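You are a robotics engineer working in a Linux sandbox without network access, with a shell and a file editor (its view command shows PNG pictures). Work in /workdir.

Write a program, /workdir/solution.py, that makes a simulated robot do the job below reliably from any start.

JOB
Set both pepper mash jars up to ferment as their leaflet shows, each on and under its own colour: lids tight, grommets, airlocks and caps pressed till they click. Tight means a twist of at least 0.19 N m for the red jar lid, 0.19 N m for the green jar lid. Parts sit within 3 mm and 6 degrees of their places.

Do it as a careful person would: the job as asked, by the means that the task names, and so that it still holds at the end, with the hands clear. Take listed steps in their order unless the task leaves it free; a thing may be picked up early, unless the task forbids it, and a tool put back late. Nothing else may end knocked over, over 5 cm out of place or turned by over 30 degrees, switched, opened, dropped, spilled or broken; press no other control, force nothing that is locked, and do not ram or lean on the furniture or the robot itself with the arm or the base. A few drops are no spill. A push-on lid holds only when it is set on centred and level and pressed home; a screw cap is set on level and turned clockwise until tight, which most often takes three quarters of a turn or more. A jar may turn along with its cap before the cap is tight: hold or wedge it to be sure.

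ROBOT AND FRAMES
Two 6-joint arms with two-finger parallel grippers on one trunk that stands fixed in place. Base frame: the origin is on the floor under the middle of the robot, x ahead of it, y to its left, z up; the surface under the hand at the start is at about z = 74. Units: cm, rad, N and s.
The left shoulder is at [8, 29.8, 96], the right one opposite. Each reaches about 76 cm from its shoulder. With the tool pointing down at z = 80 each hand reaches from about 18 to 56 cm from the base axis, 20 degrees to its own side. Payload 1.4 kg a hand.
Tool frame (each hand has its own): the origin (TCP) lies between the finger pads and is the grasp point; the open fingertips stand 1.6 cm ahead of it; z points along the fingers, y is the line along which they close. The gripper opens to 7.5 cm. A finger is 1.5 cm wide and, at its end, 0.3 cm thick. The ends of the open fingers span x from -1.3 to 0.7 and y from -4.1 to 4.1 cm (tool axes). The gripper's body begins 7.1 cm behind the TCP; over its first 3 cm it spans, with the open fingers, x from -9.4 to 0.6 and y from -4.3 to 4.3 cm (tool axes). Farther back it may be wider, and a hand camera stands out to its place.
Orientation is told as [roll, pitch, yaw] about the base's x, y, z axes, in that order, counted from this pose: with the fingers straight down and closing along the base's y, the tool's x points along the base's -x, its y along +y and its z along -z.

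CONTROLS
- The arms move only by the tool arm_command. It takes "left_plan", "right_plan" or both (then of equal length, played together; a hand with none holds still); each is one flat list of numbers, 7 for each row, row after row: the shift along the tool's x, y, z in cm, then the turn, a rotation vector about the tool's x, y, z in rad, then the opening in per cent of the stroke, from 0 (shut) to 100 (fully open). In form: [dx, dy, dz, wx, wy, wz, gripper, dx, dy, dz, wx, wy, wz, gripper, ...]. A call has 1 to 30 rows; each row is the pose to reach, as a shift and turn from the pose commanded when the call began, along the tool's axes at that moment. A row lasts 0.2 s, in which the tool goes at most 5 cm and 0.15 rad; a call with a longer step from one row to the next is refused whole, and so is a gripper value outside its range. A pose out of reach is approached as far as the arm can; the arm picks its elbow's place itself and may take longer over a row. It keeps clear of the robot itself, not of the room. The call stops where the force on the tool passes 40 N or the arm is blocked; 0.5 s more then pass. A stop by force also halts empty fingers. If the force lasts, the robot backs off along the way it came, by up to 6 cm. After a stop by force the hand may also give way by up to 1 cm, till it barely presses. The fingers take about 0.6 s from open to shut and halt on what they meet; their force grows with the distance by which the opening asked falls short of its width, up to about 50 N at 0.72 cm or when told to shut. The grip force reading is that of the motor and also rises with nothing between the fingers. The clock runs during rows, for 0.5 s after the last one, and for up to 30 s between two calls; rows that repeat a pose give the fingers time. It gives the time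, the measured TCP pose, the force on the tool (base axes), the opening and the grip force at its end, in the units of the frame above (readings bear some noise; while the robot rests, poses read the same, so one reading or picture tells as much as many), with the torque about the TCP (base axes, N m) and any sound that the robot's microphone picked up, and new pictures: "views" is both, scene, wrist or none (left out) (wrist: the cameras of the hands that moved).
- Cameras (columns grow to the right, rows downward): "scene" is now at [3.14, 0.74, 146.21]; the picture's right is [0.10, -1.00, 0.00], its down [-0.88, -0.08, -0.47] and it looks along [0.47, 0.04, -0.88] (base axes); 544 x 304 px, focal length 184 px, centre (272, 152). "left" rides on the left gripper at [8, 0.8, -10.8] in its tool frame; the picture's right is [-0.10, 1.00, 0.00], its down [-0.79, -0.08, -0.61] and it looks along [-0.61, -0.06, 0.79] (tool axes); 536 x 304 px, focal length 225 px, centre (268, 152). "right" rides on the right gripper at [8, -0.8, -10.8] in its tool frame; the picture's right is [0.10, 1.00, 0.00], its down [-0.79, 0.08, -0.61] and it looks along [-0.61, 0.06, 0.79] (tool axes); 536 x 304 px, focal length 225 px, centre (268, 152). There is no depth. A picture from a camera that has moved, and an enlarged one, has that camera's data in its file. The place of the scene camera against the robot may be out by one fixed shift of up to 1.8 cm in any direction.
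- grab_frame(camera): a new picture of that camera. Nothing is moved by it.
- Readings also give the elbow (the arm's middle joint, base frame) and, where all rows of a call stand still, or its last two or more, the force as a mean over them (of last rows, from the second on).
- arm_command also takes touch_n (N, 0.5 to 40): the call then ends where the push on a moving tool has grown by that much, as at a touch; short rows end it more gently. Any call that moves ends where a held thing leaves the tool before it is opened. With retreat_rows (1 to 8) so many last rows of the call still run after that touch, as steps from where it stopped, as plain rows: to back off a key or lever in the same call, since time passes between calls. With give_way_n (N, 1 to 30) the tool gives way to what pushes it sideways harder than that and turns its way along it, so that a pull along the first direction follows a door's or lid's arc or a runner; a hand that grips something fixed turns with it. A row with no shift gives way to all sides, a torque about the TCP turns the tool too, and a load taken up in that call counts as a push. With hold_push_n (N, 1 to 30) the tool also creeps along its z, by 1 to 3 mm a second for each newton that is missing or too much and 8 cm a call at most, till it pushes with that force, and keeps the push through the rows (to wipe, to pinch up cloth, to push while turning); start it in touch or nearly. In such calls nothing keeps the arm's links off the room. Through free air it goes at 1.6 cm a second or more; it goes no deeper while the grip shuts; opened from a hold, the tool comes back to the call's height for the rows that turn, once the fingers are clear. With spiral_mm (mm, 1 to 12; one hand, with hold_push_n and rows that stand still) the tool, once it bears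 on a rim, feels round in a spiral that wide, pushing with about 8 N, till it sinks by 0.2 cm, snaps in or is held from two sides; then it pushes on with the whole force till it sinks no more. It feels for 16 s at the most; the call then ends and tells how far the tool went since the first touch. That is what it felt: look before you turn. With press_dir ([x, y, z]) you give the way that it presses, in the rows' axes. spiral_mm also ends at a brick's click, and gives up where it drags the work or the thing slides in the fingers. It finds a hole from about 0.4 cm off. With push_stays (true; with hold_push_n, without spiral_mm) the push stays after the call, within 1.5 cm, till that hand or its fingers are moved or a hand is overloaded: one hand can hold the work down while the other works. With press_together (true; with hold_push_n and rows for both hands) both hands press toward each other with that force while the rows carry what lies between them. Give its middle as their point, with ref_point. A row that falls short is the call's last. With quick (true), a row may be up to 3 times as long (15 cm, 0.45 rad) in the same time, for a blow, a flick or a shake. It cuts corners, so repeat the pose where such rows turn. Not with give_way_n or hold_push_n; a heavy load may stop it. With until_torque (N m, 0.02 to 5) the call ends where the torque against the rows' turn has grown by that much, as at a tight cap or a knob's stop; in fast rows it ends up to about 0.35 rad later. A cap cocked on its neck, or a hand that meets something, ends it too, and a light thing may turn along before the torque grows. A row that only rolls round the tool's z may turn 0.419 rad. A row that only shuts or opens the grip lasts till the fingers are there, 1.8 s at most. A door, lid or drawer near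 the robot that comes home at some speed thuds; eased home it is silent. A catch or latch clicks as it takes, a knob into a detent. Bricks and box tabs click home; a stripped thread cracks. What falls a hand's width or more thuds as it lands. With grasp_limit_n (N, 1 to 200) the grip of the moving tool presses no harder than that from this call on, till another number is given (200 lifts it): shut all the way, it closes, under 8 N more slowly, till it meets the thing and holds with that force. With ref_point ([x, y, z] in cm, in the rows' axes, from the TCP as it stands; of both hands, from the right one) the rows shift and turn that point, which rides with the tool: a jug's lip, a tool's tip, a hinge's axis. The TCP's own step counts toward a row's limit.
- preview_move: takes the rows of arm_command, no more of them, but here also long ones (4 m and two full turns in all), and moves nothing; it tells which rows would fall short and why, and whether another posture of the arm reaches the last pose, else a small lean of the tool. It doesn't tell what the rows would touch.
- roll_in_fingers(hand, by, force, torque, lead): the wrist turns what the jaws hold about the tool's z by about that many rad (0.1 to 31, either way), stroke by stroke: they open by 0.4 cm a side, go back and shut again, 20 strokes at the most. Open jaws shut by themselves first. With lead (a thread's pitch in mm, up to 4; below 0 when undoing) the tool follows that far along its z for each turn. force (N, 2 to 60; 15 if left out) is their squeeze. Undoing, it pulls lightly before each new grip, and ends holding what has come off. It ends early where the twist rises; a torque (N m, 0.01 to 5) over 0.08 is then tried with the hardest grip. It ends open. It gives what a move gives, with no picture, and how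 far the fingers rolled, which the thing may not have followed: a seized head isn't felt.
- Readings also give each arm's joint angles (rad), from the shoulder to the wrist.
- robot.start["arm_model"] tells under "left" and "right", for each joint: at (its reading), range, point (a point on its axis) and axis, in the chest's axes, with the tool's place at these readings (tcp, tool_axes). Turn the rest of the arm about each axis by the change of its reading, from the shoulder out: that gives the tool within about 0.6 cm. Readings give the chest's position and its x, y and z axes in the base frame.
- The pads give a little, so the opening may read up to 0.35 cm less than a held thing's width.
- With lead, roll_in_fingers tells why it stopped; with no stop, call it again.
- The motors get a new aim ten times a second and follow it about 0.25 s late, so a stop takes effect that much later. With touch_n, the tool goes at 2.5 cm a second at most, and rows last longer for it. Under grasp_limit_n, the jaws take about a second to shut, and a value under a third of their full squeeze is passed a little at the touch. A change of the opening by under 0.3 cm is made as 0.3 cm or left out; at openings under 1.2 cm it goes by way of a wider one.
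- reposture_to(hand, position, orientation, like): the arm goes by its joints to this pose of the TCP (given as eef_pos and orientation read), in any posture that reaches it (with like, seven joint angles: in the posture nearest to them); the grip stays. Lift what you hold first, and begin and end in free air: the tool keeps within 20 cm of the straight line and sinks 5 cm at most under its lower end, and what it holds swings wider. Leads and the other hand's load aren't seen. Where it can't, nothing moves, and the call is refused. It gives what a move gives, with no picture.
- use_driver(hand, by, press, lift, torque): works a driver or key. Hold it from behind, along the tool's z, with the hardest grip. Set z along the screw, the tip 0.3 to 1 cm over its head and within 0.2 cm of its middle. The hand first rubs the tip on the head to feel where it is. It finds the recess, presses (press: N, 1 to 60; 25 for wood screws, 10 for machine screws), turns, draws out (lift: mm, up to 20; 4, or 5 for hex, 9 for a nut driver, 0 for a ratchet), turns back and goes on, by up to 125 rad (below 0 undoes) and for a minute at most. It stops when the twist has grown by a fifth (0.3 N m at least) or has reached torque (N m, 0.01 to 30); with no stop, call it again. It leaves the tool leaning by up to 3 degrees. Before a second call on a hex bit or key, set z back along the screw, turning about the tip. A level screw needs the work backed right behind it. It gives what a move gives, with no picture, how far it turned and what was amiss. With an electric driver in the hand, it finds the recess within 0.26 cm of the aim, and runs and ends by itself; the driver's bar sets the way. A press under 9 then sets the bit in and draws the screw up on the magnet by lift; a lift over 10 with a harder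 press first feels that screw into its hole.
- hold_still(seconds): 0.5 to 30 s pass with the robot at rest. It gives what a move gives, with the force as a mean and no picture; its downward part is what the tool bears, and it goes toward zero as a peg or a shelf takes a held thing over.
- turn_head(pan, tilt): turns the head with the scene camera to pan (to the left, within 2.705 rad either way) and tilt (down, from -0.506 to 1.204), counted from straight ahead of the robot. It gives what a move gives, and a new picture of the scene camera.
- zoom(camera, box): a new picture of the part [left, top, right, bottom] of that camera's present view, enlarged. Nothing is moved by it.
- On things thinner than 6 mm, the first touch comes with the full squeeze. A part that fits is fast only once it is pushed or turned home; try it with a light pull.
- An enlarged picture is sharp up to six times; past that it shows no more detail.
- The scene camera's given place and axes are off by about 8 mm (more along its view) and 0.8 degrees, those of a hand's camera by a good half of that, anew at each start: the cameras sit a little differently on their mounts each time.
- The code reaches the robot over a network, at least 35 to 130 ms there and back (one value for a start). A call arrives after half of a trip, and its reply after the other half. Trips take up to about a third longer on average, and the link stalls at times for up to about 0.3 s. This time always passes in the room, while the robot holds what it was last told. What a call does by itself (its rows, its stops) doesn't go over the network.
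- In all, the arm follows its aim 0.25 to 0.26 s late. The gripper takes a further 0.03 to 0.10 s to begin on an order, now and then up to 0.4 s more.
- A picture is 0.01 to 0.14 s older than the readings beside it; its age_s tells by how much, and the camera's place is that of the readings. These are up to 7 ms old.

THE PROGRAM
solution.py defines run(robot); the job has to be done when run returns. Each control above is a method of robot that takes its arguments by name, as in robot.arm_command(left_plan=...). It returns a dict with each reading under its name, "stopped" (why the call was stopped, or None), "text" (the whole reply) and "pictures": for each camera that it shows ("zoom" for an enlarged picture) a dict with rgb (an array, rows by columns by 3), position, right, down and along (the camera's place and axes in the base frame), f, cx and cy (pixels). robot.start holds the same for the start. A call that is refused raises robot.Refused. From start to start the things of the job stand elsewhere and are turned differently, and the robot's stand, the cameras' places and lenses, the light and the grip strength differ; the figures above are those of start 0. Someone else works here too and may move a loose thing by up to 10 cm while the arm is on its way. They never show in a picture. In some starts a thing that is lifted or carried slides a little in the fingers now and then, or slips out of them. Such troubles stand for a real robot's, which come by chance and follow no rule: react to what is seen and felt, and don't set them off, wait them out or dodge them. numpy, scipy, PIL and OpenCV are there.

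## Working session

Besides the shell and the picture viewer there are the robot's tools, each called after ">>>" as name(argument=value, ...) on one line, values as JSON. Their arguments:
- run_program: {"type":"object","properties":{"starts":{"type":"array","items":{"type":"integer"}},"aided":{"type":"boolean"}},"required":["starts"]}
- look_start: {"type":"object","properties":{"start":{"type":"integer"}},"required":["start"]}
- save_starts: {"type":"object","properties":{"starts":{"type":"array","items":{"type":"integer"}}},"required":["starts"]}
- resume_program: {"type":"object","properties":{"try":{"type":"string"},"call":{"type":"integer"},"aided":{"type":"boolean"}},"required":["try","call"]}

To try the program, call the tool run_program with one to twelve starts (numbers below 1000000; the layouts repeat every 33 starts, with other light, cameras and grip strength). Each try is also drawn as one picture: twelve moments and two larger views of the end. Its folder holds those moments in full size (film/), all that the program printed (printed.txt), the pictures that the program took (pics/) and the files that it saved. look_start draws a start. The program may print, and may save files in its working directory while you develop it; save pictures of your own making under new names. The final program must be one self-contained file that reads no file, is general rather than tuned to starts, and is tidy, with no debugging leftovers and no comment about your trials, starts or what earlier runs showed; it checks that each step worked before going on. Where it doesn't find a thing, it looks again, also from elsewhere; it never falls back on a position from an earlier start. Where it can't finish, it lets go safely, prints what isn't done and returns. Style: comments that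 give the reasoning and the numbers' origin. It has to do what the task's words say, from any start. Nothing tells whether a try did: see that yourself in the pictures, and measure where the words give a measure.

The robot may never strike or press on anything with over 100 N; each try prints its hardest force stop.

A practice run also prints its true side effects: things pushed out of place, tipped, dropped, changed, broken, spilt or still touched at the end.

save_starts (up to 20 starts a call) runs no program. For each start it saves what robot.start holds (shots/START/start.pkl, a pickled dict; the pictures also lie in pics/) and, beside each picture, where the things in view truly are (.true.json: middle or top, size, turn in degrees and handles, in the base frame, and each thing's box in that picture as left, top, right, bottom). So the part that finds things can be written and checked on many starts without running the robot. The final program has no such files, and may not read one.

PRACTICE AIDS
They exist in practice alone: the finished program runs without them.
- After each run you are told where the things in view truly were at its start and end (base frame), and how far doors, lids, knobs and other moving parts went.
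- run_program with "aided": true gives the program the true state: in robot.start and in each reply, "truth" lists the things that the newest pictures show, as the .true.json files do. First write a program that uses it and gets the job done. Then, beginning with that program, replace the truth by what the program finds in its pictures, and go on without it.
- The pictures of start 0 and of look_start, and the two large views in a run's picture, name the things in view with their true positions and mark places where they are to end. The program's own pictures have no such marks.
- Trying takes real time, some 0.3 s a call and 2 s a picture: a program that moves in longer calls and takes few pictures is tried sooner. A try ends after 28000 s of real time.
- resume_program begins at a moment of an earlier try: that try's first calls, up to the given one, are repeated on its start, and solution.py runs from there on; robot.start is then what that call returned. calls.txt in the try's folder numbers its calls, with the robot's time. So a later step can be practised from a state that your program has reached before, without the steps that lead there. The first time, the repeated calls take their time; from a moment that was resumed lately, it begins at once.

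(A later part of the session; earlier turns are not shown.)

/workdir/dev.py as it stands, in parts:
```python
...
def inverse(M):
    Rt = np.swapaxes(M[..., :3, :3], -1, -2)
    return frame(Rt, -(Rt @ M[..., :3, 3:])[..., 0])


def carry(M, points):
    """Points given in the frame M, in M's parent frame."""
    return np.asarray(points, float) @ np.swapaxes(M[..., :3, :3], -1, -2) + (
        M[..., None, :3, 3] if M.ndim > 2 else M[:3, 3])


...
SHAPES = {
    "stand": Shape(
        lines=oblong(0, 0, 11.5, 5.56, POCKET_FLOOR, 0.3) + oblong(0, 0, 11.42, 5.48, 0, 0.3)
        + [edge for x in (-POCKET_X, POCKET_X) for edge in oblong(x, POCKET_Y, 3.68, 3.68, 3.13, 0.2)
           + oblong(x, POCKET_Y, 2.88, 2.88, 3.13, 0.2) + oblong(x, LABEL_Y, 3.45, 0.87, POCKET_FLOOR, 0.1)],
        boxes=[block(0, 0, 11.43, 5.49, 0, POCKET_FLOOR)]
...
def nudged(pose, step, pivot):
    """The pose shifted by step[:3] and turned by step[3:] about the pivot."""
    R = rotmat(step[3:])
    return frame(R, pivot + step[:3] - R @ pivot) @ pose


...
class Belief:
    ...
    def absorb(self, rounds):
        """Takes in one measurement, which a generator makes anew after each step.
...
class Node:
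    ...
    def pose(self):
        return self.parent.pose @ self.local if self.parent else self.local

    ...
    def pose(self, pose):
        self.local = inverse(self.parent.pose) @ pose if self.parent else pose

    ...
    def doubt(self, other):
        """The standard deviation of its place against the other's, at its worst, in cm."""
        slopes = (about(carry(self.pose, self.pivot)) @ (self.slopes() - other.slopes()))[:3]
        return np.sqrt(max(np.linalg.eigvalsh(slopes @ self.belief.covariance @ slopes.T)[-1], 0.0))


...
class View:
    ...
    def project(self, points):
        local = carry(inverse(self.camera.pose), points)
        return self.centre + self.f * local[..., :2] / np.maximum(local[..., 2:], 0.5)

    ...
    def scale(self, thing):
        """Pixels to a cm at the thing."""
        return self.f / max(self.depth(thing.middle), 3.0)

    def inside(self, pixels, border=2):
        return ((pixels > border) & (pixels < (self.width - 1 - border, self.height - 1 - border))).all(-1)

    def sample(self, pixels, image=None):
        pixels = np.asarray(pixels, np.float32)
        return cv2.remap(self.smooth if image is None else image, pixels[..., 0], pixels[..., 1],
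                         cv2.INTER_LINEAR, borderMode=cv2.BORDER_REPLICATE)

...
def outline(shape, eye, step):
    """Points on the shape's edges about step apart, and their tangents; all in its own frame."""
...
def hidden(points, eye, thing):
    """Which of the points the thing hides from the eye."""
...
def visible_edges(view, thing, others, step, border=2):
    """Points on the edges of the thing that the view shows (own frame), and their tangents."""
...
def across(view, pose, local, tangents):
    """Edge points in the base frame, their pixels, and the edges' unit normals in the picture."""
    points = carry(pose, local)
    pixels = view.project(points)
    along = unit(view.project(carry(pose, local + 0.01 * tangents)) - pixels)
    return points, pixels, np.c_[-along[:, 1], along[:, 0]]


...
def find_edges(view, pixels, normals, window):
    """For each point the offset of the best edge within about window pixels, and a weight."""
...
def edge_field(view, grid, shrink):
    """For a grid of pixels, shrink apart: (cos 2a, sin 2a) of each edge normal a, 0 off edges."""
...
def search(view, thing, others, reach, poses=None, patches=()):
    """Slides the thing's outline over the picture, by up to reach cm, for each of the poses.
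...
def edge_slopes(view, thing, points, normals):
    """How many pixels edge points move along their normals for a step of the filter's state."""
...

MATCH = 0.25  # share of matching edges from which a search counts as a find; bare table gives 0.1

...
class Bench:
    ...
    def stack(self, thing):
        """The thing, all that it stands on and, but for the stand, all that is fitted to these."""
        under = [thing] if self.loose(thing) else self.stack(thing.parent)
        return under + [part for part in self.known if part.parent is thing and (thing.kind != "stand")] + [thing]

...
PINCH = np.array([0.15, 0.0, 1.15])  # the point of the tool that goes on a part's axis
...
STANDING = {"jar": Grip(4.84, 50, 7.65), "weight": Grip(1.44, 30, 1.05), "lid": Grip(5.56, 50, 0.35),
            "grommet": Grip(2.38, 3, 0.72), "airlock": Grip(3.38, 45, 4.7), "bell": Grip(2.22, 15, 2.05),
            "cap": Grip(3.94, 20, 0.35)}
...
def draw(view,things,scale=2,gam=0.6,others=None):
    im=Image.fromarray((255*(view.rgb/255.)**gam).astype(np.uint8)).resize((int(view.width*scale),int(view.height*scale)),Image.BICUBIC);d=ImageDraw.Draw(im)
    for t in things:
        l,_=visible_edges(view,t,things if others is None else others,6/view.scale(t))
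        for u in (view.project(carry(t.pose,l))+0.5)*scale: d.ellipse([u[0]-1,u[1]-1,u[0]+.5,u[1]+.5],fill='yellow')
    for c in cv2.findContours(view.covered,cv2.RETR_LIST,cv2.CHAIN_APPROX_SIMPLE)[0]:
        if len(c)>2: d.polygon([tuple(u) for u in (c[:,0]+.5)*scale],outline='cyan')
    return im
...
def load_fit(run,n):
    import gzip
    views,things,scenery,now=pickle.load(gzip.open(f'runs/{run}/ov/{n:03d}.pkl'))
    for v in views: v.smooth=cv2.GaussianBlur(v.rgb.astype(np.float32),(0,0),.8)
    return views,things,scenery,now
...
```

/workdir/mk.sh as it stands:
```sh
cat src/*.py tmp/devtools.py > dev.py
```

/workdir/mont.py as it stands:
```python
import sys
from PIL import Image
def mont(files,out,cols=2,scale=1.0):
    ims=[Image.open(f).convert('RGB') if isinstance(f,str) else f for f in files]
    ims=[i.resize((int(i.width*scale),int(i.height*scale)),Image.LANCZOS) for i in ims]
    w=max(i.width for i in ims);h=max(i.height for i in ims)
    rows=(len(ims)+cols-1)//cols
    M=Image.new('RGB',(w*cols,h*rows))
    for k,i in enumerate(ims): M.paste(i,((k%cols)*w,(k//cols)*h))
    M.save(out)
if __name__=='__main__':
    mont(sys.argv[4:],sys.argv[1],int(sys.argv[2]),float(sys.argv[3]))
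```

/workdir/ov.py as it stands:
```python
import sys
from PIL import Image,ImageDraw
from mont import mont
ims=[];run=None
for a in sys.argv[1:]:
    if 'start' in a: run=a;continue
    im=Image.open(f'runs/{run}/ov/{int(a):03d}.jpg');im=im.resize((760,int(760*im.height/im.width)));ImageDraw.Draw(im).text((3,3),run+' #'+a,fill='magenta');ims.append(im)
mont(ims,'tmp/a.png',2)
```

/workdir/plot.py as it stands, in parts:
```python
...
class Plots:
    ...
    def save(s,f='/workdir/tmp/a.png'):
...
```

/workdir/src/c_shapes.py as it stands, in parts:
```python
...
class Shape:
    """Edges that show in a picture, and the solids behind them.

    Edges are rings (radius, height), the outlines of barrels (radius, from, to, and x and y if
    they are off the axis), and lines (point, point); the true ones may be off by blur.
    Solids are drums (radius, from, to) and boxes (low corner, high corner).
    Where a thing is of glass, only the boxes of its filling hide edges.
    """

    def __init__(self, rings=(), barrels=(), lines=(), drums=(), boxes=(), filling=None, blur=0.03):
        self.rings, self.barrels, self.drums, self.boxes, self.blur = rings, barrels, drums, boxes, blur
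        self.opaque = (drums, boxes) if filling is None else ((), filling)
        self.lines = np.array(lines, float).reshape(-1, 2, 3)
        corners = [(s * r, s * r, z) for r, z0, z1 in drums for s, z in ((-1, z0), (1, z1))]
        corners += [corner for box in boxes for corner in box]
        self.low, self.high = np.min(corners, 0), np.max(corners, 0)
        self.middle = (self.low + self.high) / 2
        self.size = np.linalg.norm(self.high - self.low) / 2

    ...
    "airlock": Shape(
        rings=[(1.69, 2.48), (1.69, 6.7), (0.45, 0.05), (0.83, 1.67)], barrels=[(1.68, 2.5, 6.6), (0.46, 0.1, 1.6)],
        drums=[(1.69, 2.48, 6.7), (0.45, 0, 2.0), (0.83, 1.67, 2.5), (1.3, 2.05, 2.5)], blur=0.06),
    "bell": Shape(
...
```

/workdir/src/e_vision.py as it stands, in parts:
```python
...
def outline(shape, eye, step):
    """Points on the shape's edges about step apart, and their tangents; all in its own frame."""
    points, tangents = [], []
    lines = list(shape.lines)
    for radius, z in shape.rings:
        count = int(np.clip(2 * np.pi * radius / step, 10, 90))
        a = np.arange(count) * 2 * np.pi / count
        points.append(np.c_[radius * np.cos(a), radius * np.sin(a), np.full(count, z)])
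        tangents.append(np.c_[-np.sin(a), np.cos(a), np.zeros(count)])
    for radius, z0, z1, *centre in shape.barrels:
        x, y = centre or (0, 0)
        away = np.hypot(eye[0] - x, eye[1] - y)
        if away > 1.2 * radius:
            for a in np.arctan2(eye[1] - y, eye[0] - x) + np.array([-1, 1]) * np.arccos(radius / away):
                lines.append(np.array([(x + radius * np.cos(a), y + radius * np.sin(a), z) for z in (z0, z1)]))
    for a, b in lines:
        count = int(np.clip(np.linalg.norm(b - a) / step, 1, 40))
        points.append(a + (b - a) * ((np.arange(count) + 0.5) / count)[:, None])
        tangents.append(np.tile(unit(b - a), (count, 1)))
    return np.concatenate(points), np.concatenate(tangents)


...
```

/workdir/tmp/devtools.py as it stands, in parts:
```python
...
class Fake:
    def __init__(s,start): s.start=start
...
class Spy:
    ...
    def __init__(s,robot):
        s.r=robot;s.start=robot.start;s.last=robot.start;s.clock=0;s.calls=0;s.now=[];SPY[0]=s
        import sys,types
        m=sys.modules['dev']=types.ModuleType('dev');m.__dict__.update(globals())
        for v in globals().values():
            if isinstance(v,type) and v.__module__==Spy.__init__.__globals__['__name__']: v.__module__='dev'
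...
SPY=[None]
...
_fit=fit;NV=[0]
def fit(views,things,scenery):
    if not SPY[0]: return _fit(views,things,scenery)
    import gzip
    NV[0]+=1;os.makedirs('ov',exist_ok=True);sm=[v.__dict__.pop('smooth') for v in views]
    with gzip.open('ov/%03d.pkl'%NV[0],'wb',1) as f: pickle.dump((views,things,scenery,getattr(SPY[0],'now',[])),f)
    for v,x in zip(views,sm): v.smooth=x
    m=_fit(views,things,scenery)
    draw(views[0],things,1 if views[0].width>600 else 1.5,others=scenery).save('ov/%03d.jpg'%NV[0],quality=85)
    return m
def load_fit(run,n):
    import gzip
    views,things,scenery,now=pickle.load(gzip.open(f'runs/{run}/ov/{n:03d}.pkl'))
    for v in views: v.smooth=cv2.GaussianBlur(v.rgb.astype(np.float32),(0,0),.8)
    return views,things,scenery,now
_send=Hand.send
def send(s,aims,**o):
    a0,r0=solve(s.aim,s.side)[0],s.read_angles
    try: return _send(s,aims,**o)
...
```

View /workdir/tmp/a.png

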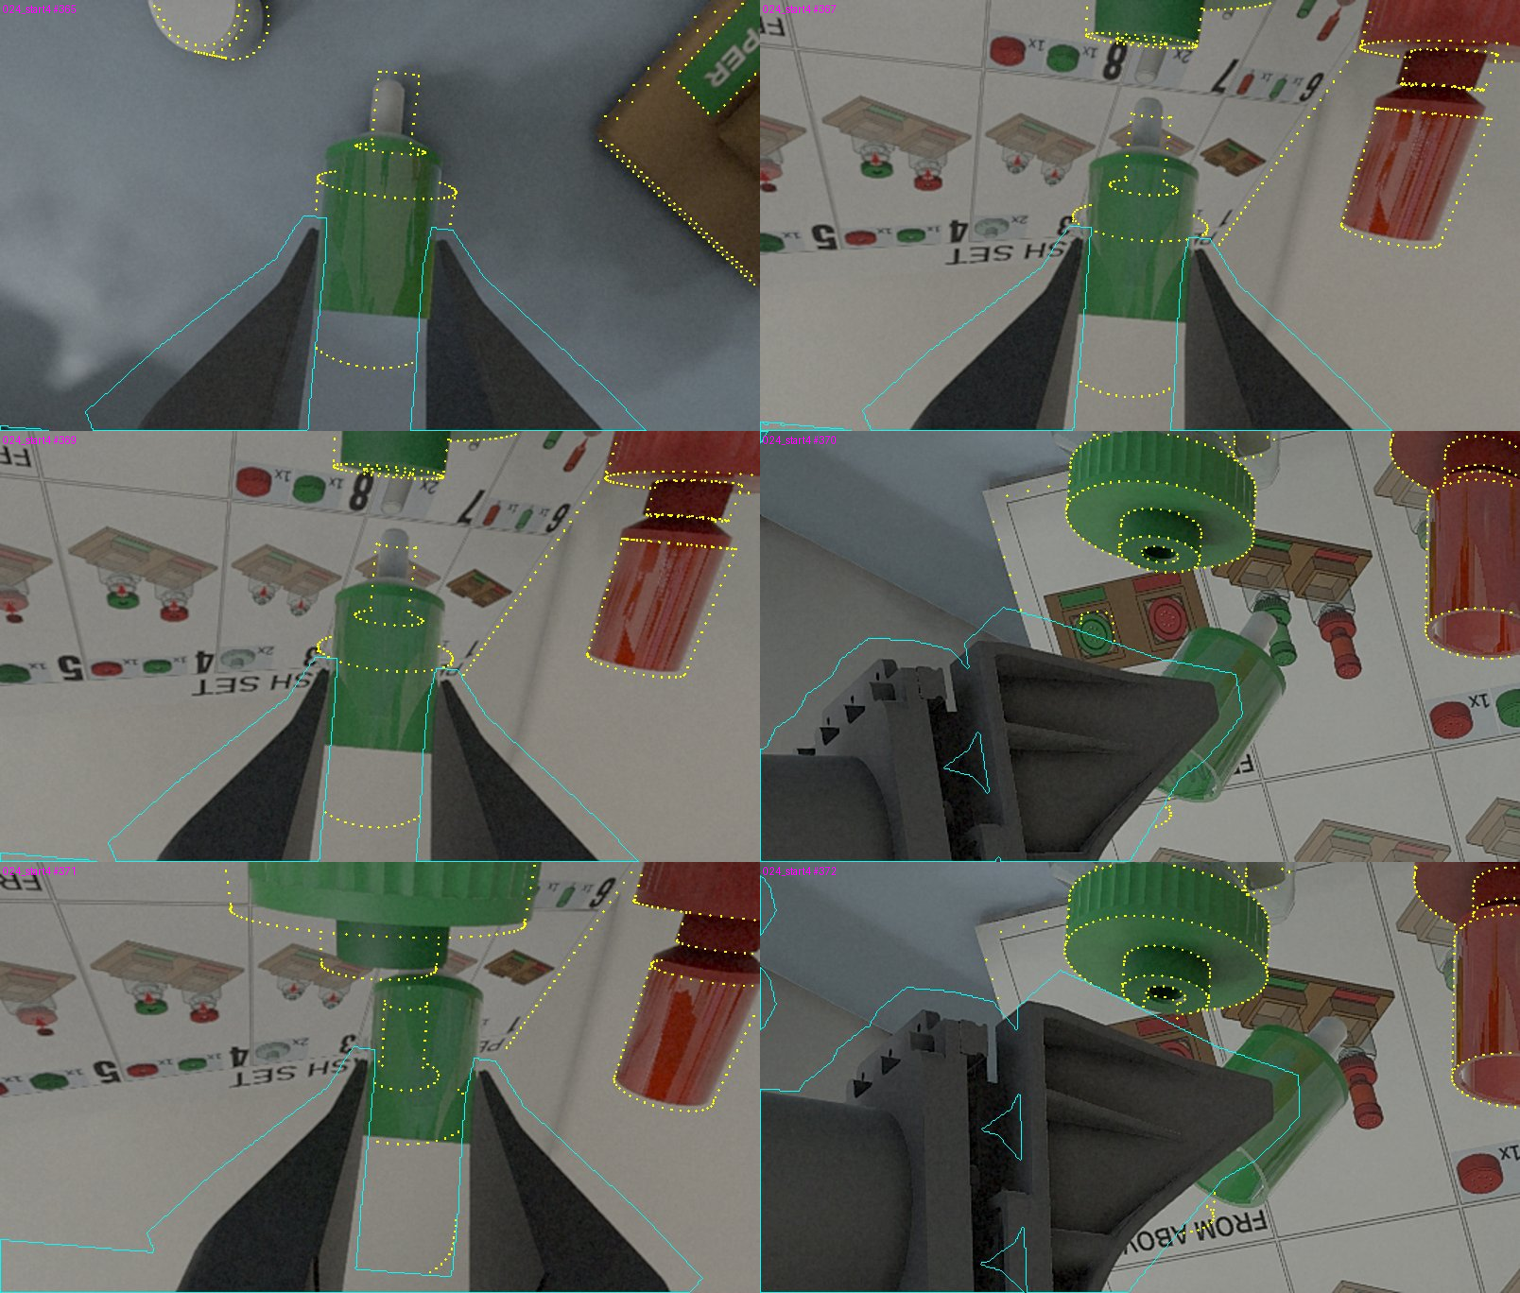

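```bash
cd /workdir && cp -r src old/src_ctx7 && python3 - <<'E'
import re
p='src/e_vision.py';s=open(p).read()
a=s.index('MATCH = 0.25')
s=s[:a]+'''def best_views(views, thing, scenery):
    """Of each camera the picture that shows the thing best, with the edges that it shows."""
    for camera in dict.fromkeys(view.camera for view in views):
        own = [view for view in views if view.camera is camera]
        view = max(own, key=lambda view: len(visible_edges(view, thing, scenery, 0.3)[0]) * view.f ** 0.4)
        local, tangents = visible_edges(view, thing, scenery, max(0.12, 4.0 / view.scale(thing)))
        if len(local) >= 10 and view.scale(thing) * thing.shape.size > 6:
            yield view, local, tangents


MATCH = 0.25  # share of matching edges from which a search counts as a find; bare table gives 0.1


def fit(views, things, scenery, focus=None):
    """Corrects the belief by pictures of one moment. Things out of focus have little say.

    Gives for each thing in view the best share of its edges that were met, 0 if it isn't there.
    """
    met, sights = {}, []
    for thing in things:
        for view, local, tangents in best_views(views, thing, scenery):
            if "finger" not in thing.kind or thing.parent is view.camera.parent:
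                met[thing] = 0.0
                reach = np.clip(0.3 + 3.5 * thing.doubt(view.camera), 0.5, 4.0)
                score, _, slide = search(view, thing, scenery, reach)
                if score > MATCH:
                    sights.append((thing, view, local, tangents, across(view, thing.pose, local, tangents)[1] + slide, reach))

    def rounds():
        # First the finds of the search are brought to agree, then each edge is looked for,
        # ever more narrowly. Neighbouring points err alike, so a thing counts as 20 at most.
        for rough, width in [(True, 1.0), (True, 0.4), (True, 0.15)] + [(False, w) for w in (0.25, 0.15, 0.1, 0.06, 0.05)]:
            parts = []
            met.update(dict.fromkeys(met, 0.0))
            for thing, view, local, tangents, searched, reach in sights:
                per_cm = view.scale(thing)
                points, pixels, normals = across(view, thing.pose, local, tangents)
                if rough:
                    window = 2 * max(width * reach, 0.3) * per_cm
                    found, weight, noise = ((searched - pixels) * normals).sum(1), np.ones(len(local)), 0.3 * per_cm
                else:
                    window = max(width * per_cm, 1.2)
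                    found, weight = find_edges(view, pixels, normals, window)
                    noise = np.hypot(max(0.45, 0.35 * window), thing.shape.blur * per_cm)
                    met[thing] = max(met[thing], np.mean(weight * (np.abs(found) < max(1.0, 0.05 * per_cm))))
                say = min(1.0, 20 / len(local)) * (1.0 if focus is None or thing in focus else 0.15)
                parts.append((edge_slopes(view, thing, points, normals), found,
                              say * weight / noise ** 2, np.full(len(local), 0.6 * window)))
            yield [np.concatenate(column) for column in zip(*parts)]

    if sights:
        views[0].camera.belief.absorb(rounds())
    return met


def slid_poses(view, part, pinch):
    """Tries the held part in all places that it can have slid to between the pads.

    Gives the slides (along the tool's x and z, and turned about its y) and how well each suits the picture.
    """
    hand, eye = part.parent, view.eye
    shrink = max(1.0, view.scale(part) / 8)
    grid = shrink * np.stack(np.meshgrid(np.arange(view.width / shrink), np.arange(view.height / shrink)), -1)
    shown = view.inside(grid) & (view.sample(grid, view.covered) == 0)
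    field = np.dstack([edge_field(view, grid, shrink) * shown[..., None], shown]).astype(np.float32)
    shifts = np.stack(np.meshgrid(np.arange(-17, 18), [0], np.arange(-17, 18)), -1).reshape(-1, 3) * 0.15
    start, slides, scores = part.local, [], []
    for angle in np.radians(np.arange(-48, 49, 6)):
        part.local = nudged(start, np.r_[0, 0, 0, 0, angle, 0], pinch)
        local, tangents = outline(part.shape, carry(inverse(part.pose), eye), 0.25)
        keep = ~hidden(carry(part.pose, local), eye, part)
        points, _, normals = across(view, part.pose, local[keep], tangents[keep])
        pixels = view.project(points + (shifts @ hand.pose[:3, :3].T)[:, None])
        cosine, sine, there = np.moveaxis(view.sample(pixels / shrink, field), -1, 0)
        match = cosine * (normals[:, 0] ** 2 - normals[:, 1] ** 2) + sine * 2 * normals[:, 0] * normals[:, 1]
        scores.append(match.sum(1) / (there.sum(1) + 0.15 * len(points)))
        slides.append(np.c_[shifts, np.tile([0, angle, 0], (len(shifts), 1))])
    part.local = start
    return np.concatenate(slides), np.concatenate(scores)
'''
open(p,'w').write(s)
E
cat > tmp/sl.py <<'E'
"""sl.py RUN_startS: in-hand brute force over the logged looks (own view only)"""
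from dev import *
import sys,glob
for run in sys.argv[1:]:
  o=[]
  for f in sorted(glob.glob(f'runs/{run}/ov/*.pkl')):
    n=int(f[-7:-4]);views,things,scenery,now=load_fit(run,n);h=views[0].camera.parent
    if not isinstance(h,Hand) or not h.held: continue
    t0=time.time();sl,sc=slid_poses(views[0],h.held,PINCH)
    size=np.linalg.norm(sl*[1,1,1,0,3,0],axis=1);near=size<0.5;i=np.argmax(sc)
    o.append((n,h.held.kind,sc[near].max(),sc[size>0.8].max(),sl[i]))
    if sc[size>0.8].max()>sc[near].max()-0.02: print(run,n,h.held.kind,'near %.2f far %.2f'%o[-1][2:4],sl[i][[0,2,4]]*[1,1,57],'%.1fs'%(time.time()-t0),flush=True)
  for k in STANDING:
    a=np.array([x[2:4] for x in o if x[1]==k])
    if len(a): print('  ',k,len(a),'near min %.2f med %.2f'%(a[:,0].min(),np.median(a[:,0])),'margin med %.2f'%np.median(a[:,0]-a[:,1]))
E
sh mk.sh; (./py tmp/sl.py 024_start4 024_start5 > tmp/o1.txt &  ./py tmp/sl.py 024_start13 024_start3 > tmp/o2.txt; wait); cat tmp/o1.txt tmp/o2.txt | cut -c1-110 | head -120
```

```text
024_start4 13 jar near 0.43 far 0.41 [ 0.3 -0.6  0. ] 0.3s
024_start4 109 jar near 0.37 far 0.36 [-0.15  0.45  0.  ] 0.4s
024_start4 125 jar near 0.37 far 0.37 [-1.05  0.75 11.94] 0.3s
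024_start4 127 jar near 0.41 far 0.40 [0. 0. 0.] 0.3s
024_start4 129 jar near 0.38 far 0.36 [0.   0.15 0.  ] 0.3s
024_start4 141 jar near 0.41 far 0.41 [-0.3  -0.15  0.  ] 0.3s
024_start4 145 jar near 0.42 far 0.41 [-0.15  0.    0.  ] 0.3s
024_start4 147 jar near 0.42 far 0.42 [-0.9   0.3  11.94] 0.3s
024_start4 149 jar near 0.42 far 0.42 [-0.9   0.3  11.94] 0.3s
024_start4 159 jar near 0.36 far 0.38 [-1.2   0.75 11.94] 0.3s
024_start4 161 jar near 0.40 far 0.40 [-0.15  0.3   0.  ] 0.3s
024_start4 163 jar near 0.39 far 0.37 [0. 0. 0.] 0.3s
024_start4 165 jar near 0.38 far 0.37 [0. 0. 0.] 0.3s
024_start4 172 weight near 0.35 far 0.34 [-0.15  0.15  0.  ] 0.1s
024_start4 176 weight near 0.36 far 0.35 [-0.3   0.45  0.  ] 0.1s
024_start4 180 weight near 0.37 far 0.39 [-0.15  0.75 35.81] 0.1s
024_start4 182 weight near 0.37 far 0.37 [-0.15  0.15  0.  ] 0.1s
024_start4 190 weight near 0.44 far 0.47 [  0.15   0.75 -35.81] 0.1s
024_start4 192 weight near 0.47 far 0.51 [  0.3    0.6  -35.81] 0.1s
024_start4 194 weight near 0.44 far 0.50 [  0.3    0.6  -35.81] 0.1s
024_start4 196 weight near 0.46 far 0.50 [  0.45   0.15 -35.81] 0.1s
024_start4 198 weight near 0.48 far 0.50 [  0.6   -0.3  -29.85] 0.1s
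024_start4 208 lid near 0.57 far 0.59 [-0.3   1.05  5.97] 0.2s
024_start4 222 lid near 0.58 far 0.60 [-0.3   1.05  5.97] 0.2s
024_start4 224 lid near 0.62 far 0.61 [-0.15  0.3   0.  ] 0.2s
024_start4 226 lid near 0.58 far 0.61 [-0.3   1.05  5.97] 0.2s
024_start4 228 lid near 0.58 far 0.61 [-0.15  0.75  5.97] 0.2s
024_start4 230 lid near 0.59 far 0.62 [-0.15  0.75  5.97] 0.2s
024_start4 232 lid near 0.61 far 0.62 [-0.15  0.75  5.97] 0.2s
024_start4 234 lid near 0.62 far 0.63 [-0.15  0.75  5.97] 0.2s
024_start4 236 lid near 0.62 far 0.64 [-0.15  0.75  5.97] 0.2s
024_start4 238 lid near 0.62 far 0.65 [-0.15  0.75  5.97] 0.2s
024_start4 240 lid near 0.61 far 0.64 [-0.15  0.75  5.97] 0.2s
024_start4 242 lid near 0.64 far 0.65 [-0.15  0.75  5.97] 0.1s
024_start4 244 lid near 0.61 far 0.64 [-0.15  0.75  5.97] 0.2s
024_start4 246 lid near 0.64 far 0.67 [-0.15  0.75  5.97] 0.2s
024_start4 248 lid near 0.63 far 0.65 [-0.15  0.75  5.97] 0.2s
024_start4 250 lid near 0.63 far 0.66 [0.   0.45 5.97] 0.2s
024_start4 252 lid near 0.57 far 0.57 [-0.3  0.6  0. ] 0.2s
024_start4 306 grommet near 0.55 far 0.53 [-0.3  0.6  0. ] 0.1s
024_start4 308 grommet near 0.50 far 0.49 [-0.3  0.6  0. ] 0.1s
024_start4 310 grommet near 0.47 far 0.46 [-0.15  0.3   0.  ] 0.1s
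024_start4 312 grommet near 0.45 far 0.45 [-0.3   0.45  0.  ] 0.1s
024_start4 320 grommet near 0.49 far 0.49 [-0.15  0.3   0.  ] 0.1s
024_start4 322 grommet near 0.41 far 0.43 [-0.3  -1.5  29.85] 0.1s
024_start4 324 grommet near 0.46 far 0.45 [-0.15  0.3   0.  ] 0.1s
024_start4 326 grommet near 0.45 far 0.45 [-0.15  0.3   0.  ] 0.1s
024_start4 328 grommet near 0.44 far 0.43 [-0.15  0.3   0.  ] 0.1s
024_start4 330 grommet near 0.46 far 0.45 [-0.15  0.3   0.  ] 0.1s
024_start4 332 grommet near 0.44 far 0.44 [-0.15  0.3   0.  ] 0.1s
024_start4 334 grommet near 0.45 far 0.43 [-0.15  0.3   0.  ] 0.1s
024_start4 344 airlock near 0.41 far 0.49 [  0.3   -1.5  -29.85] 0.2s
024_start4 346 airlock near 0.36 far 0.41 [  0.3   -1.2  -29.85] 0.2s
024_start4 348 airlock near 0.36 far 0.47 [  0.    -0.9  -41.78] 0.2s
024_start4 350 airlock near 0.35 far 0.43 [  0.    -0.9  -41.78] 0.2s
024_start4 357 airlock near 0.51 far 0.52 [-0.6  -0.6  35.81] 0.2s
024_start4 363 airlock near 0.05 far 0.45 [ -0.3    1.05 -29.85] 0.2s
024_start4 365 airlock near 0.06 far 0.46 [ -0.3    1.05 -29.85] 0.2s
024_start4 367 airlock near -0.04 far 0.44 [ -0.3    1.8  -29.85] 0.2s
024_start4 369 airlock near -0.04 far 0.42 [ -0.15   1.5  -29.85] 0.2s
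024_start4 371 airlock near 0.08 far 0.25 [ -0.6    2.55 -41.78] 0.2s
024_start4 373 airlock near 0.10 far 0.25 [ 2.4   2.55 35.81] 0.2s
024_start4 375 airlock near 0.11 far 0.24 [ 2.55  2.25 35.81] 0.2s
024_start4 378 airlock near 0.00 far 0.00 [ -2.55  -2.55 -47.75] 0.2s
024_start4 380 airlock near 0.00 far 0.00 [ -2.55  -2.55 -47.75] 0.2s
024_start4 381 bell near 0.41 far 0.40 [-0.15  0.3   0.  ] 0.1s
024_start4 382 airlock near 0.00 far 0.00 [ -2.55  -2.55 -47.75] 0.2s
024_start4 384 airlock near 0.00 far 0.00 [ -2.55  -2.55 -47.75] 0.2s
024_start4 386 airlock near 0.00 far 0.00 [ -2.55  -2.55 -47.75] 0.2s
024_start4 388 airlock near 0.00 far 0.00 [ -2.55  -2.55 -47.75] 0.2s
024_start4 393 airlock near 0.00 far 0.00 [ -2.55  -2.55 -47.75] 0.1s
024_start4 395 airlock near 0.00 far 0.00 [ -2.55  -2.55 -47.75] 0.2s
024_start4 397 airlock near 0.00 far 0.00 [ -2.55  -2.55 -47.75] 0.1s
024_start4 399 airlock near 0.00 far 0.00 [ -2.55  -2.55 -47.75] 0.2s
024_start4 401 airlock near 0.00 far 0.00 [ -2.55  -2.55 -47.75] 0.1s
   jar 59 near min 0.36 med 0.47 margin med 0.06
   weight 13 near min 0.35 med 0.41 margin med 0.00
   lid 32 near min 0.57 med 0.63 margin med 0.01
   grommet 12 near min 0.41 med 0.45 margin med 0.01
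   airlock 24 near min -0.04 med 0.00 margin med -0.01
   bell 3 near min 0.41 med 0.44 margin med 0.02
   cap 4 near min 0.62 med 0.63 margin med 0.03
024_start5 44 weight near 0.38 far 0.37 [-0.15  0.15  0.  ] 0.1s
024_start5 48 weight near 0.41 far 0.50 [  1.65  -2.25 -47.75] 0.1s
024_start5 56 weight near 0.34 far 0.33 [0. 0. 0.] 0.1s
024_start5 58 weight near 0.31 far 0.34 [ 0.3   0.6  41.78] 0.1s
024_start5 60 weight near 0.34 far 0.35 [  0.45  -0.3  -17.91] 0.1s
024_start5 62 weight near 0.29 far 0.32 [  0.75  -1.65 -47.75] 0.1s
024_start5 64 weight near 0.28 far 0.32 [  0.45  -0.9  -35.81] 0.1s
024_start5 66 weight near 0.31 far 0.31 [  0.3   -0.3  -23.88] 0.1s
024_start5 123 grommet near 0.50 far 0.49 [-0.15  0.3   0.  ] 0.1s
024_start5 125 grommet near 0.51 far 0.52 [-0.45  0.75  0.  ] 0.1s
024_start5 127 grommet near 0.43 far 0.47 [-2.55  2.55 29.85] 0.1s
024_start5 129 grommet near 0.51 far 0.49 [0. 0. 0.] 0.1s
024_start5 137 grommet near 0.51 far 0.51 [-0.3   0.45  0.  ] 0.1s
024_start5 139 grommet near 0.50 far 0.49 [-0.15  0.3   0.  ] 0.1s
024_start5 141 grommet near 0.49 far 0.47 [0. 0. 0.] 0.1s
024_start5 153 airlock near 0.35 far 0.45 [ 0.15  0.75 11.94] 0.2s
024_start5 155 airlock near 0.38 far 0.40 [ 0.15  0.75 11.94] 0.2s
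024_start5 161 airlock near 0.38 far 0.50 [  0.6   -1.35 -23.88] 0.2s
024_start5 163 airlock near 0.36 far 0.42 [  0.    -0.6  -35.81] 0.2s
024_start5 165 airlock near 0.36 far 0.42 [  0.15  -0.75 -35.81] 0.2s
024_start5 167 airlock near 0.37 far 0.42 [  0.15  -0.75 -35.81] 0.1s
024_start5 175 airlock near 0.45 far 0.47 [  0.6   -1.95 -29.85] 0.1s
024_start5 177 airlock near 0.39 far 0.48 [  0.45  -1.65 -29.85] 0.2s
024_start5 179 airlock near 0.39 far 0.47 [  0.3   -1.5  -29.85] 0.2s
024_start5 181 airlock near 0.38 far 0.47 [  0.3   -1.5  -29.85] 0.2s
024_start5 183 airlock near 0.38 far 0.48 [  0.3   -1.5  -29.85] 0.2s
024_start5 193 bell near 0.47 far 0.48 [ 0.   -0.3  11.94] 0.1s
024_start5 195 bell near 0.43 far 0.44 [-0.15 -0.15 11.94] 0.1s
024_start5 197 bell near 0.43 far 0.43 [ 0.   -0.45 11.94] 0.1s
024_start5 199 bell near 0.45 far 0.45 [ 0.   -0.45 11.94] 0.1s
024_start5 206 bell near 0.42 far 0.42 [-0.45  1.65 35.81] 0.1s
024_start5 218 cap near 0.65 far 0.63 [-0.15  0.3   0.  ] 0.1s
   jar 10 near min 0.36 med 0.50 margin med 0.05
   weight 12 near min 0.28 med 0.35 margin med 0.01
   lid 8 near min 0.61 med 0.64 margin med 0.09
   grommet 8 near min 0.43 med 0.50 margin med 0.01
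   airlock 11 near min 0.35 med 0.38 margin med -0.08
   bell 9 near min 0.38 med 0.43 margin med -0.00
```

```bash
cd /workdir && cat > tmp/cr.py <<'E'
"""cr.py RUN_startS kind n n ...: crops round a thing, raw and with outline after the fit"""
from dev import *
from mont import mont
import sys
run,kind=sys.argv[1:3];ims=[]
for n in sys.argv[3:]:
    views,things,scenery,now=load_fit(run,int(n));fit(views,things,scenery)
    for cam in dict.fromkeys(v.camera for v in views):
        v=[v for v in views if v.camera is cam][0]
        t=min([t for t in things if t.kind==kind],key=lambda t:np.linalg.norm(v.project(t.middle)-(v.width/2,v.height/2)))
        c=v.project(t.middle);r=1.15*v.scale(t)*t.shape.size;k=190/r
        for th in ([],[t]):
            ims.append(draw(v,th,k,others=scenery).crop(tuple(int(x) for x in np.r_[c-r,c+r]*k)).resize((380,380)))
mont(ims,'tmp/a.png',4)
E
./py tmp/cr.py 024_start5 airlock 153 161 162 177 178 170
```

```text
(no output)
```

View /workdir/tmp/a.png

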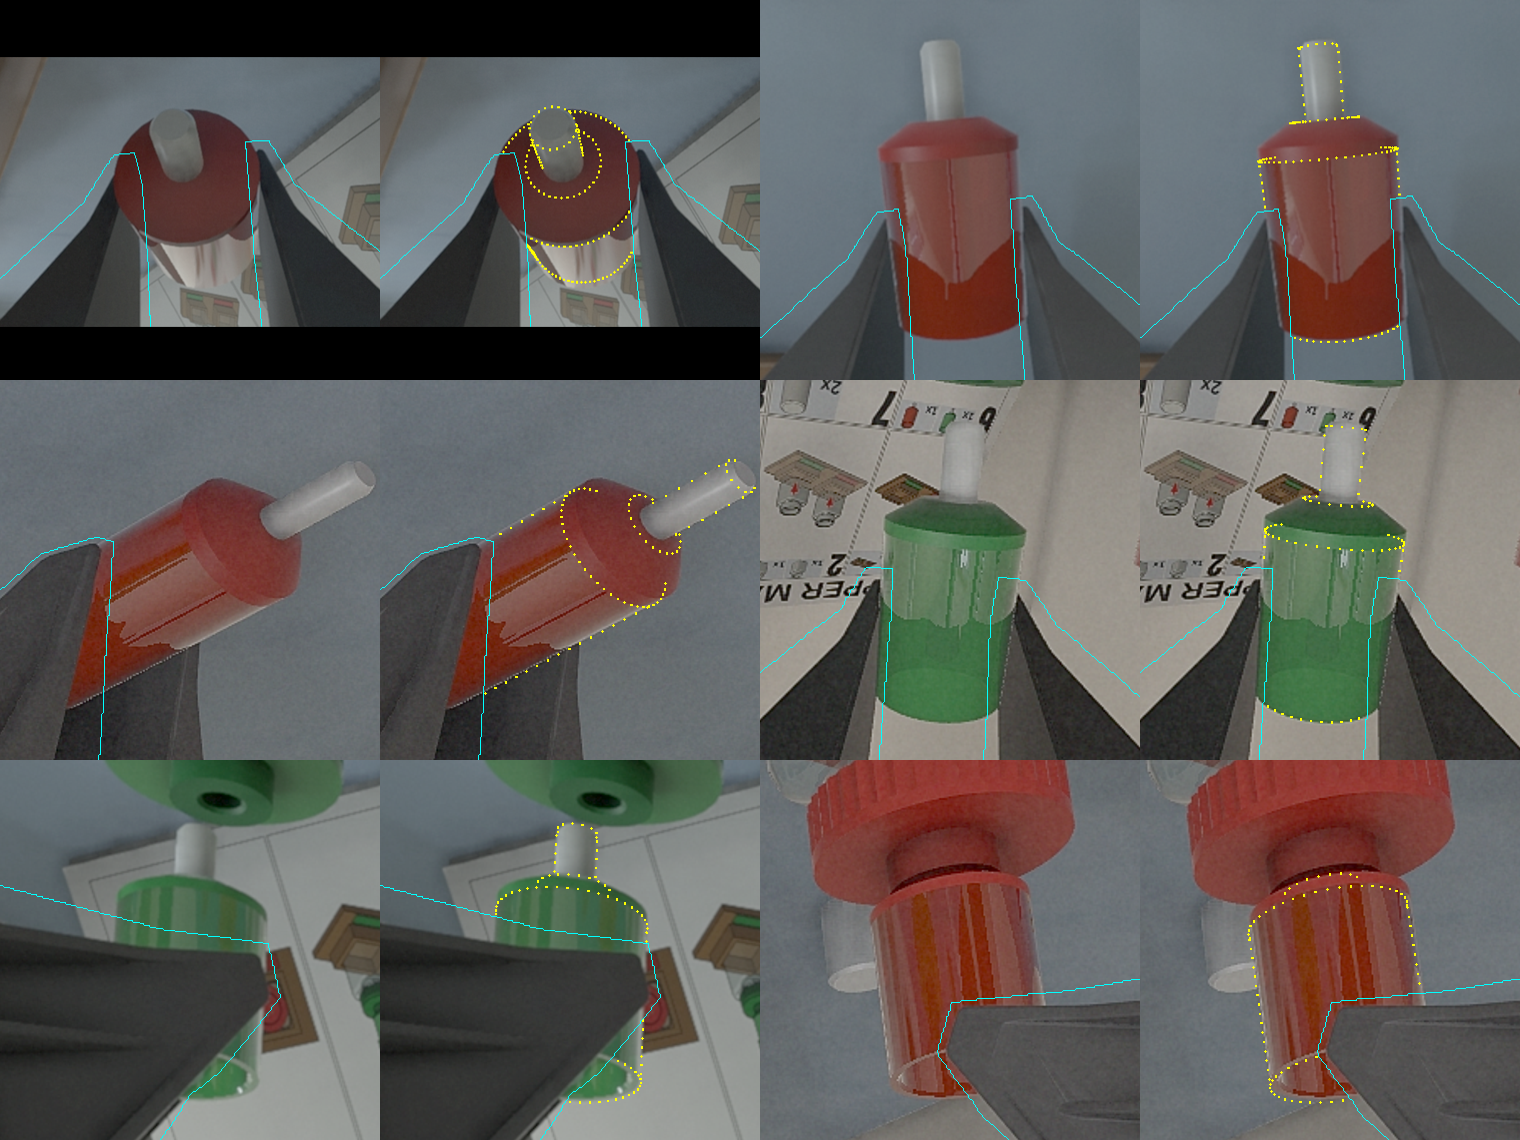

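```bash
cd /workdir && cat > tmp/rz.py <<'E'
"""rz.py kind RUN...: ring-edge strength over (r,z), summed over logged close views after their fit"""
from dev import *
import sys,glob
kind=sys.argv[1];sh=SHAPES[kind];R=np.arange(0.2,sh.high[0]+.4,.03);Z=np.arange(-.4,sh.high[2]+.4,.03);A=np.arange(48)*np.pi/24
tot=np.zeros((len(Z),len(R)));cnt=tot.copy();sil=tot.copy();sc=tot.copy();nv=0
for run in sys.argv[2:]:
  for f in sorted(glob.glob(f'runs/{run}/ov/*.pkl')):
    n=int(f[-7:-4]);views,things,scenery,now=load_fit(run,n);v=views[0]
    ts=[t for t in things if t.kind==kind and v.scale(t)>28 and v.inside(v.project(t.middle),40)]
    if not ts: continue
    m=fit(views,things,scenery)
    for t in ts:
        if m.get(t,0)<.45: continue
        nv+=1;grid=np.stack(np.meshgrid(np.arange(v.width),np.arange(v.height)),-1).astype(float);F=edge_field(v,grid,1.0);e=carry(inverse(t.pose),v.eye);phi=np.arctan2(e[1],e[0])
        for a in phi+np.linspace(-1.3,1.3,21):
            L=np.stack(np.broadcast_arrays(R*np.cos(a),R*np.sin(a),Z[:,None]),-1).reshape(-1,3);P,px,nm=across(v,t.pose,L,np.tile([-np.sin(a),np.cos(a),0],(len(L),1)))
            px=px.reshape(len(Z),len(R),2);nm=nm.reshape(px.shape);ok=v.inside(px)&(v.sample(px,v.covered)==0);c=v.sample(px,F)
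            tot+=ok*(c[...,0]*(nm[...,0]**2-nm[...,1]**2)+2*c[...,1]*nm[...,0]*nm[...,1]);cnt+=ok
        if abs(e[2]-t.pivot[2])<.45*np.hypot(*e[:2]):
          for s in (-1,1):
            a=phi+s*np.arccos(R/np.hypot(*e[:2]));L=np.stack(np.broadcast_arrays(R*np.cos(a),R*np.sin(a),Z[:,None]),-1);px=v.project(carry(t.pose,L));ok=v.inside(px)&(v.sample(px,v.covered)==0);sil+=ok*np.linalg.norm(v.sample(px,F),axis=-1);sc+=ok
print(nv,'views');ims=[]
for M in (tot/(cnt+20),sil/(sc+3)):
    im=Image.fromarray(np.uint8(255*np.clip(M/M.max(),0,1))[::-1]).resize((len(R)*5,len(Z)*5),Image.BICUBIC).convert('RGB');d=ImageDraw.Draw(im);X=lambda r,z:((r-R[0])/.03*5+2.5,(Z[-1]-z)/.03*5+2.5)
    for z in np.arange(0,Z[-1],.5): d.text((0,X(0,z)[1]-5),'- %.1f'%z,fill='cyan')
    for r in np.arange(.5,R[-1],.5): d.text((X(r,0)[0]-2,0),'| %.1f'%r,fill='cyan')
    for r,z in sh.rings: x,y=X(r,z);d.ellipse([x-4,y-4,x+4,y+4],outline='red')
    ims.append(im)
o=Image.new('RGB',(2*ims[0].width+10,ims[0].height));o.paste(ims[0],(0,0));o.paste(ims[1],(ims[0].width+10,0));o.save(f'tmp/rz_{kind}.png')
E
time ./py tmp/rz.py airlock 024_start5 024_start13 024_start3
```

```text
70 views
real	0m34.268s
user	0m32.835s
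sys	0m0.734s
```

View /workdir/tmp/rz_airlock.png

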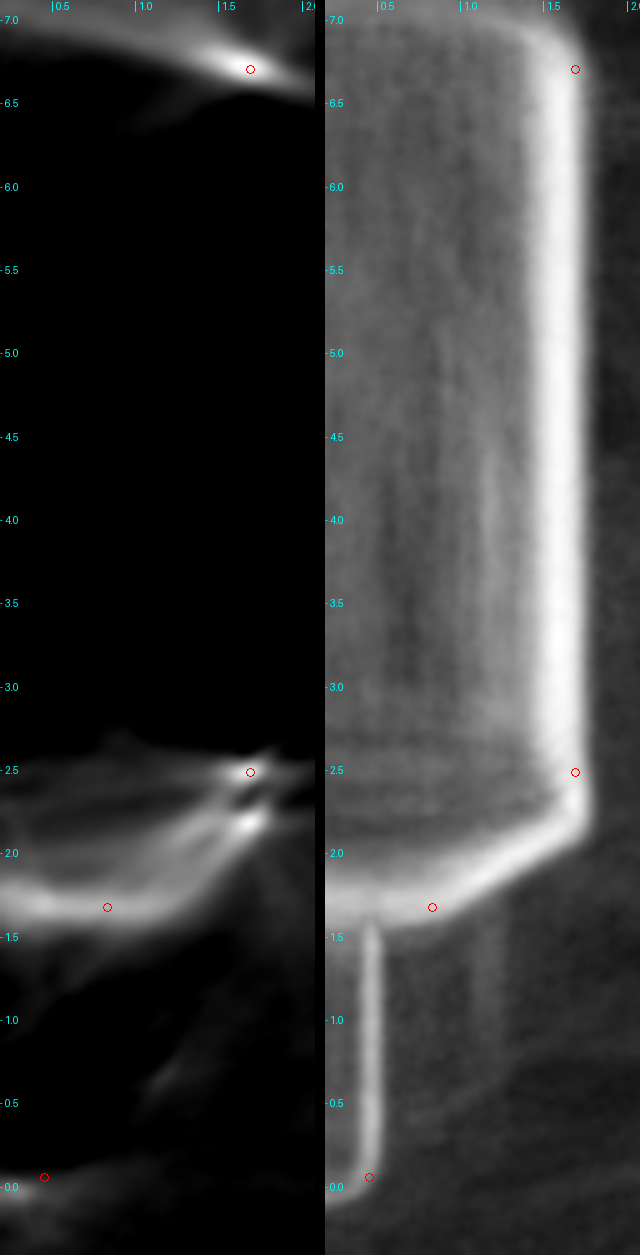

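```bash
cd /workdir && python3 - <<'E'
p='src/c_shapes.py';s=open(p).read()
s=s.replace('''    Edges are rings (radius, height), the outlines of barrels (radius, from, to, and x and y if
    they are off the axis), and lines (point, point); the true ones may be off by blur.
''','''    Edges are rings (radius, height), the outlines of barrels (radius, from, to, and x and y if
    they are off the axis) and of cones (ring, ring), and lines (point, point); the true ones
    may be off by blur.
''')
s=s.replace('''    def __init__(self, rings=(), barrels=(), lines=(), drums=(), boxes=(), filling=None, blur=0.03):
        self.rings, self.barrels, self.drums, self.boxes, self.blur = rings, barrels, drums, boxes, blur
''','''    def __init__(self, rings=(), barrels=(), cones=(), lines=(), drums=(), boxes=(), filling=None, blur=0.03):
        self.rings, self.drums, self.boxes, self.blur = rings, drums, boxes, blur
        self.cones = [((r, z0), (r, z1), centre or (0, 0)) for r, z0, z1, *centre in barrels] + [(*cone, (0, 0)) for cone in cones]
''')
s=s.replace('''        rings=[(1.69, 2.48), (1.69, 6.7), (0.45, 0.05), (0.83, 1.67)], barrels=[(1.68, 2.5, 6.6), (0.46, 0.1, 1.6)],
        drums=[(1.69, 2.48, 6.7), (0.45, 0, 2.0), (0.83, 1.67, 2.5), (1.3, 2.05, 2.5)], blur=0.06),''',
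'''        rings=[(1.69, 2.19), (1.69, 2.49), (1.67, 6.71), (0.42, 0.02), (0.47, 1.68), (0.85, 1.68)],
        barrels=[(1.66, 2.2, 6.6), (0.47, 0.15, 1.6)], cones=[((0.87, 1.68), (1.69, 2.19))],
        drums=[(1.69, 2.19, 6.7), (0.45, 0, 2.0), (0.85, 1.68, 2.2), (1.25, 1.95, 2.2)], blur=0.05),''')
open(p,'w').write(s)
p='src/e_vision.py';s=open(p).read()
s=s.replace('''    for radius, z0, z1, *centre in shape.barrels:
        x, y = centre or (0, 0)
        away = np.hypot(eye[0] - x, eye[1] - y)
        if away > 1.2 * radius:
            for a in np.arctan2(eye[1] - y, eye[0] - x) + np.array([-1, 1]) * np.arccos(radius / away):
                lines.append(np.array([(x + radius * np.cos(a), y + radius * np.sin(a), z) for z in (z0, z1)]))
''','''    for (r0, z0), (r1, z1), (x, y) in shape.cones:
        away, radius = np.hypot(eye[0] - x, eye[1] - y), r0 + (r1 - r0) * (eye[2] - z0) / (z1 - z0)
        if away > 1.2 * abs(radius):
            for a in np.arctan2(eye[1] - y, eye[0] - x) + np.array([-1, 1]) * np.arccos(radius / away):
                lines.append(np.array([(x + r * np.cos(a), y + r * np.sin(a), z) for r, z in ((r0, z0), (r1, z1))]))
''')
open(p,'w').write(s)
p='tmp/devtools.py';s=open(p).read()
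s=s.replace('''    for v in views: v.smooth=cv2.GaussianBlur(v.rgb.astype(np.float32),(0,0),.8)
''','''    for v in views: v.smooth=cv2.GaussianBlur(v.rgb.astype(np.float32),(0,0),.8)
    for t in views[0].camera.belief.members:
        if isinstance(t,Thing):
            if t.kind in SHAPES and t.kind not in ('top','walls','plate'): t.shape=SHAPES[t.kind]
''')
s=s.replace('''def fit(views,things,scenery):
    if not SPY[0]: return _fit(views,things,scenery)''','''def fit(views,things,scenery,focus=None):
    if not SPY[0]: return _fit(views,things,scenery,focus)''')
s=s.replace('''    m=_fit(views,things,scenery)
    draw(views[0],things,1 if views[0].width>600 else 1.5,others=scenery).save('ov/%03d.jpg'%NV[0],quality=85)
''','''    m=_fit(views,things,scenery,focus)
    ims=[draw(v,[t for t in things if 'finger' not in t.kind or t.parent is v.camera.parent],1 if v.width>600 else 1.4,others=scenery) for v in [views[0]]+[v for v in views[-1:] if v.camera is not views[0].camera]]
    o=Image.new('RGB',(sum(i.width for i in ims),ims[0].height))
    for k,i in enumerate(ims): o.paste(i,(k*ims[0].width,0))
    o.save('ov/%03d.jpg'%NV[0],quality=85)
''')
open(p,'w').write(s)
open('ov.py','w').write('''import sys
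from PIL import Image,ImageDraw
ims=[];run=None
for a in sys.argv[1:]:
    if 'start' in a: run=a;continue
    im=Image.open(f'runs/{run}/ov/{int(a):03d}.jpg');w=1240 if im.width>2.5*im.height else 620 if im.height<500 else 1240;im=im.resize((w,int(w*im.height/im.width)));ImageDraw.Draw(im).text((3,3),run+' #'+a,fill='magenta');ims.append(im)
o=Image.new('RGB',(1240,sum(i.height for i in ims)));y=0
for i in ims: o.paste(i,(0,y));y+=i.height
o.save('tmp/a.png')
''')
E
sh mk.sh; R="024_start5 024_start13 024_start3"; (for k in airlock weight bell cap; do ./py tmp/rz.py $k $R; done) & (for k in jar lid grommet; do ./py tmp/rz.py $k 024_start5 024_start13; done); wait; python3 - <<'E'
from PIL import Image
I={k:Image.open(f'/workdir/tmp/rz_{k}.png') for k in 'airlock weight bell cap jar lid grommet'.split()}
I={k:i.resize((i.width*3//5,i.height*3//5),Image.LANCZOS) for k,i in I.items()}
o=Image.new('RGB',(1640,1010),'navy');o.paste(I['jar'],(0,0));o.paste(I['airlock'],(620,0));y=0
for k in ('weight','lid','cap'): o.paste(I[k],(1020,y));y+=I[k].height+6
o.paste(I['grommet'],(620,770));o.save('/workdir/tmp/a.png')
E
```

```text
0 views
41 views
71 views
55 views
41 views
22 views
48 views/workdir/tmp/rz.py:24: RuntimeWarning: invalid value encountered in divide
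  im=Image.fromarray(np.uint8(255*np.clip(M/M.max(),0,1))[::-1]).resize((len(R)*5,len(Z)*5),Image.BICUBIC).convert('RGB');d=ImageDraw.Draw(im);X=lambda r,z:((r-R[0])/.03*5+2.5,(Z[-1]-z)/.03*5+2.5)
/workdir/tmp/rz.py:24: RuntimeWarning: invalid value encountered in cast
  im=Image.fromarray(np.uint8(255*np.clip(M/M.max(),0,1))[::-1]).resize((len(R)*5,len(Z)*5),Image.BICUBIC).convert('RGB');d=ImageDraw.Draw(im);X=lambda r,z:((r-R[0])/.03*5+2.5,(Z[-1]-z)/.03*5+2.5)
```

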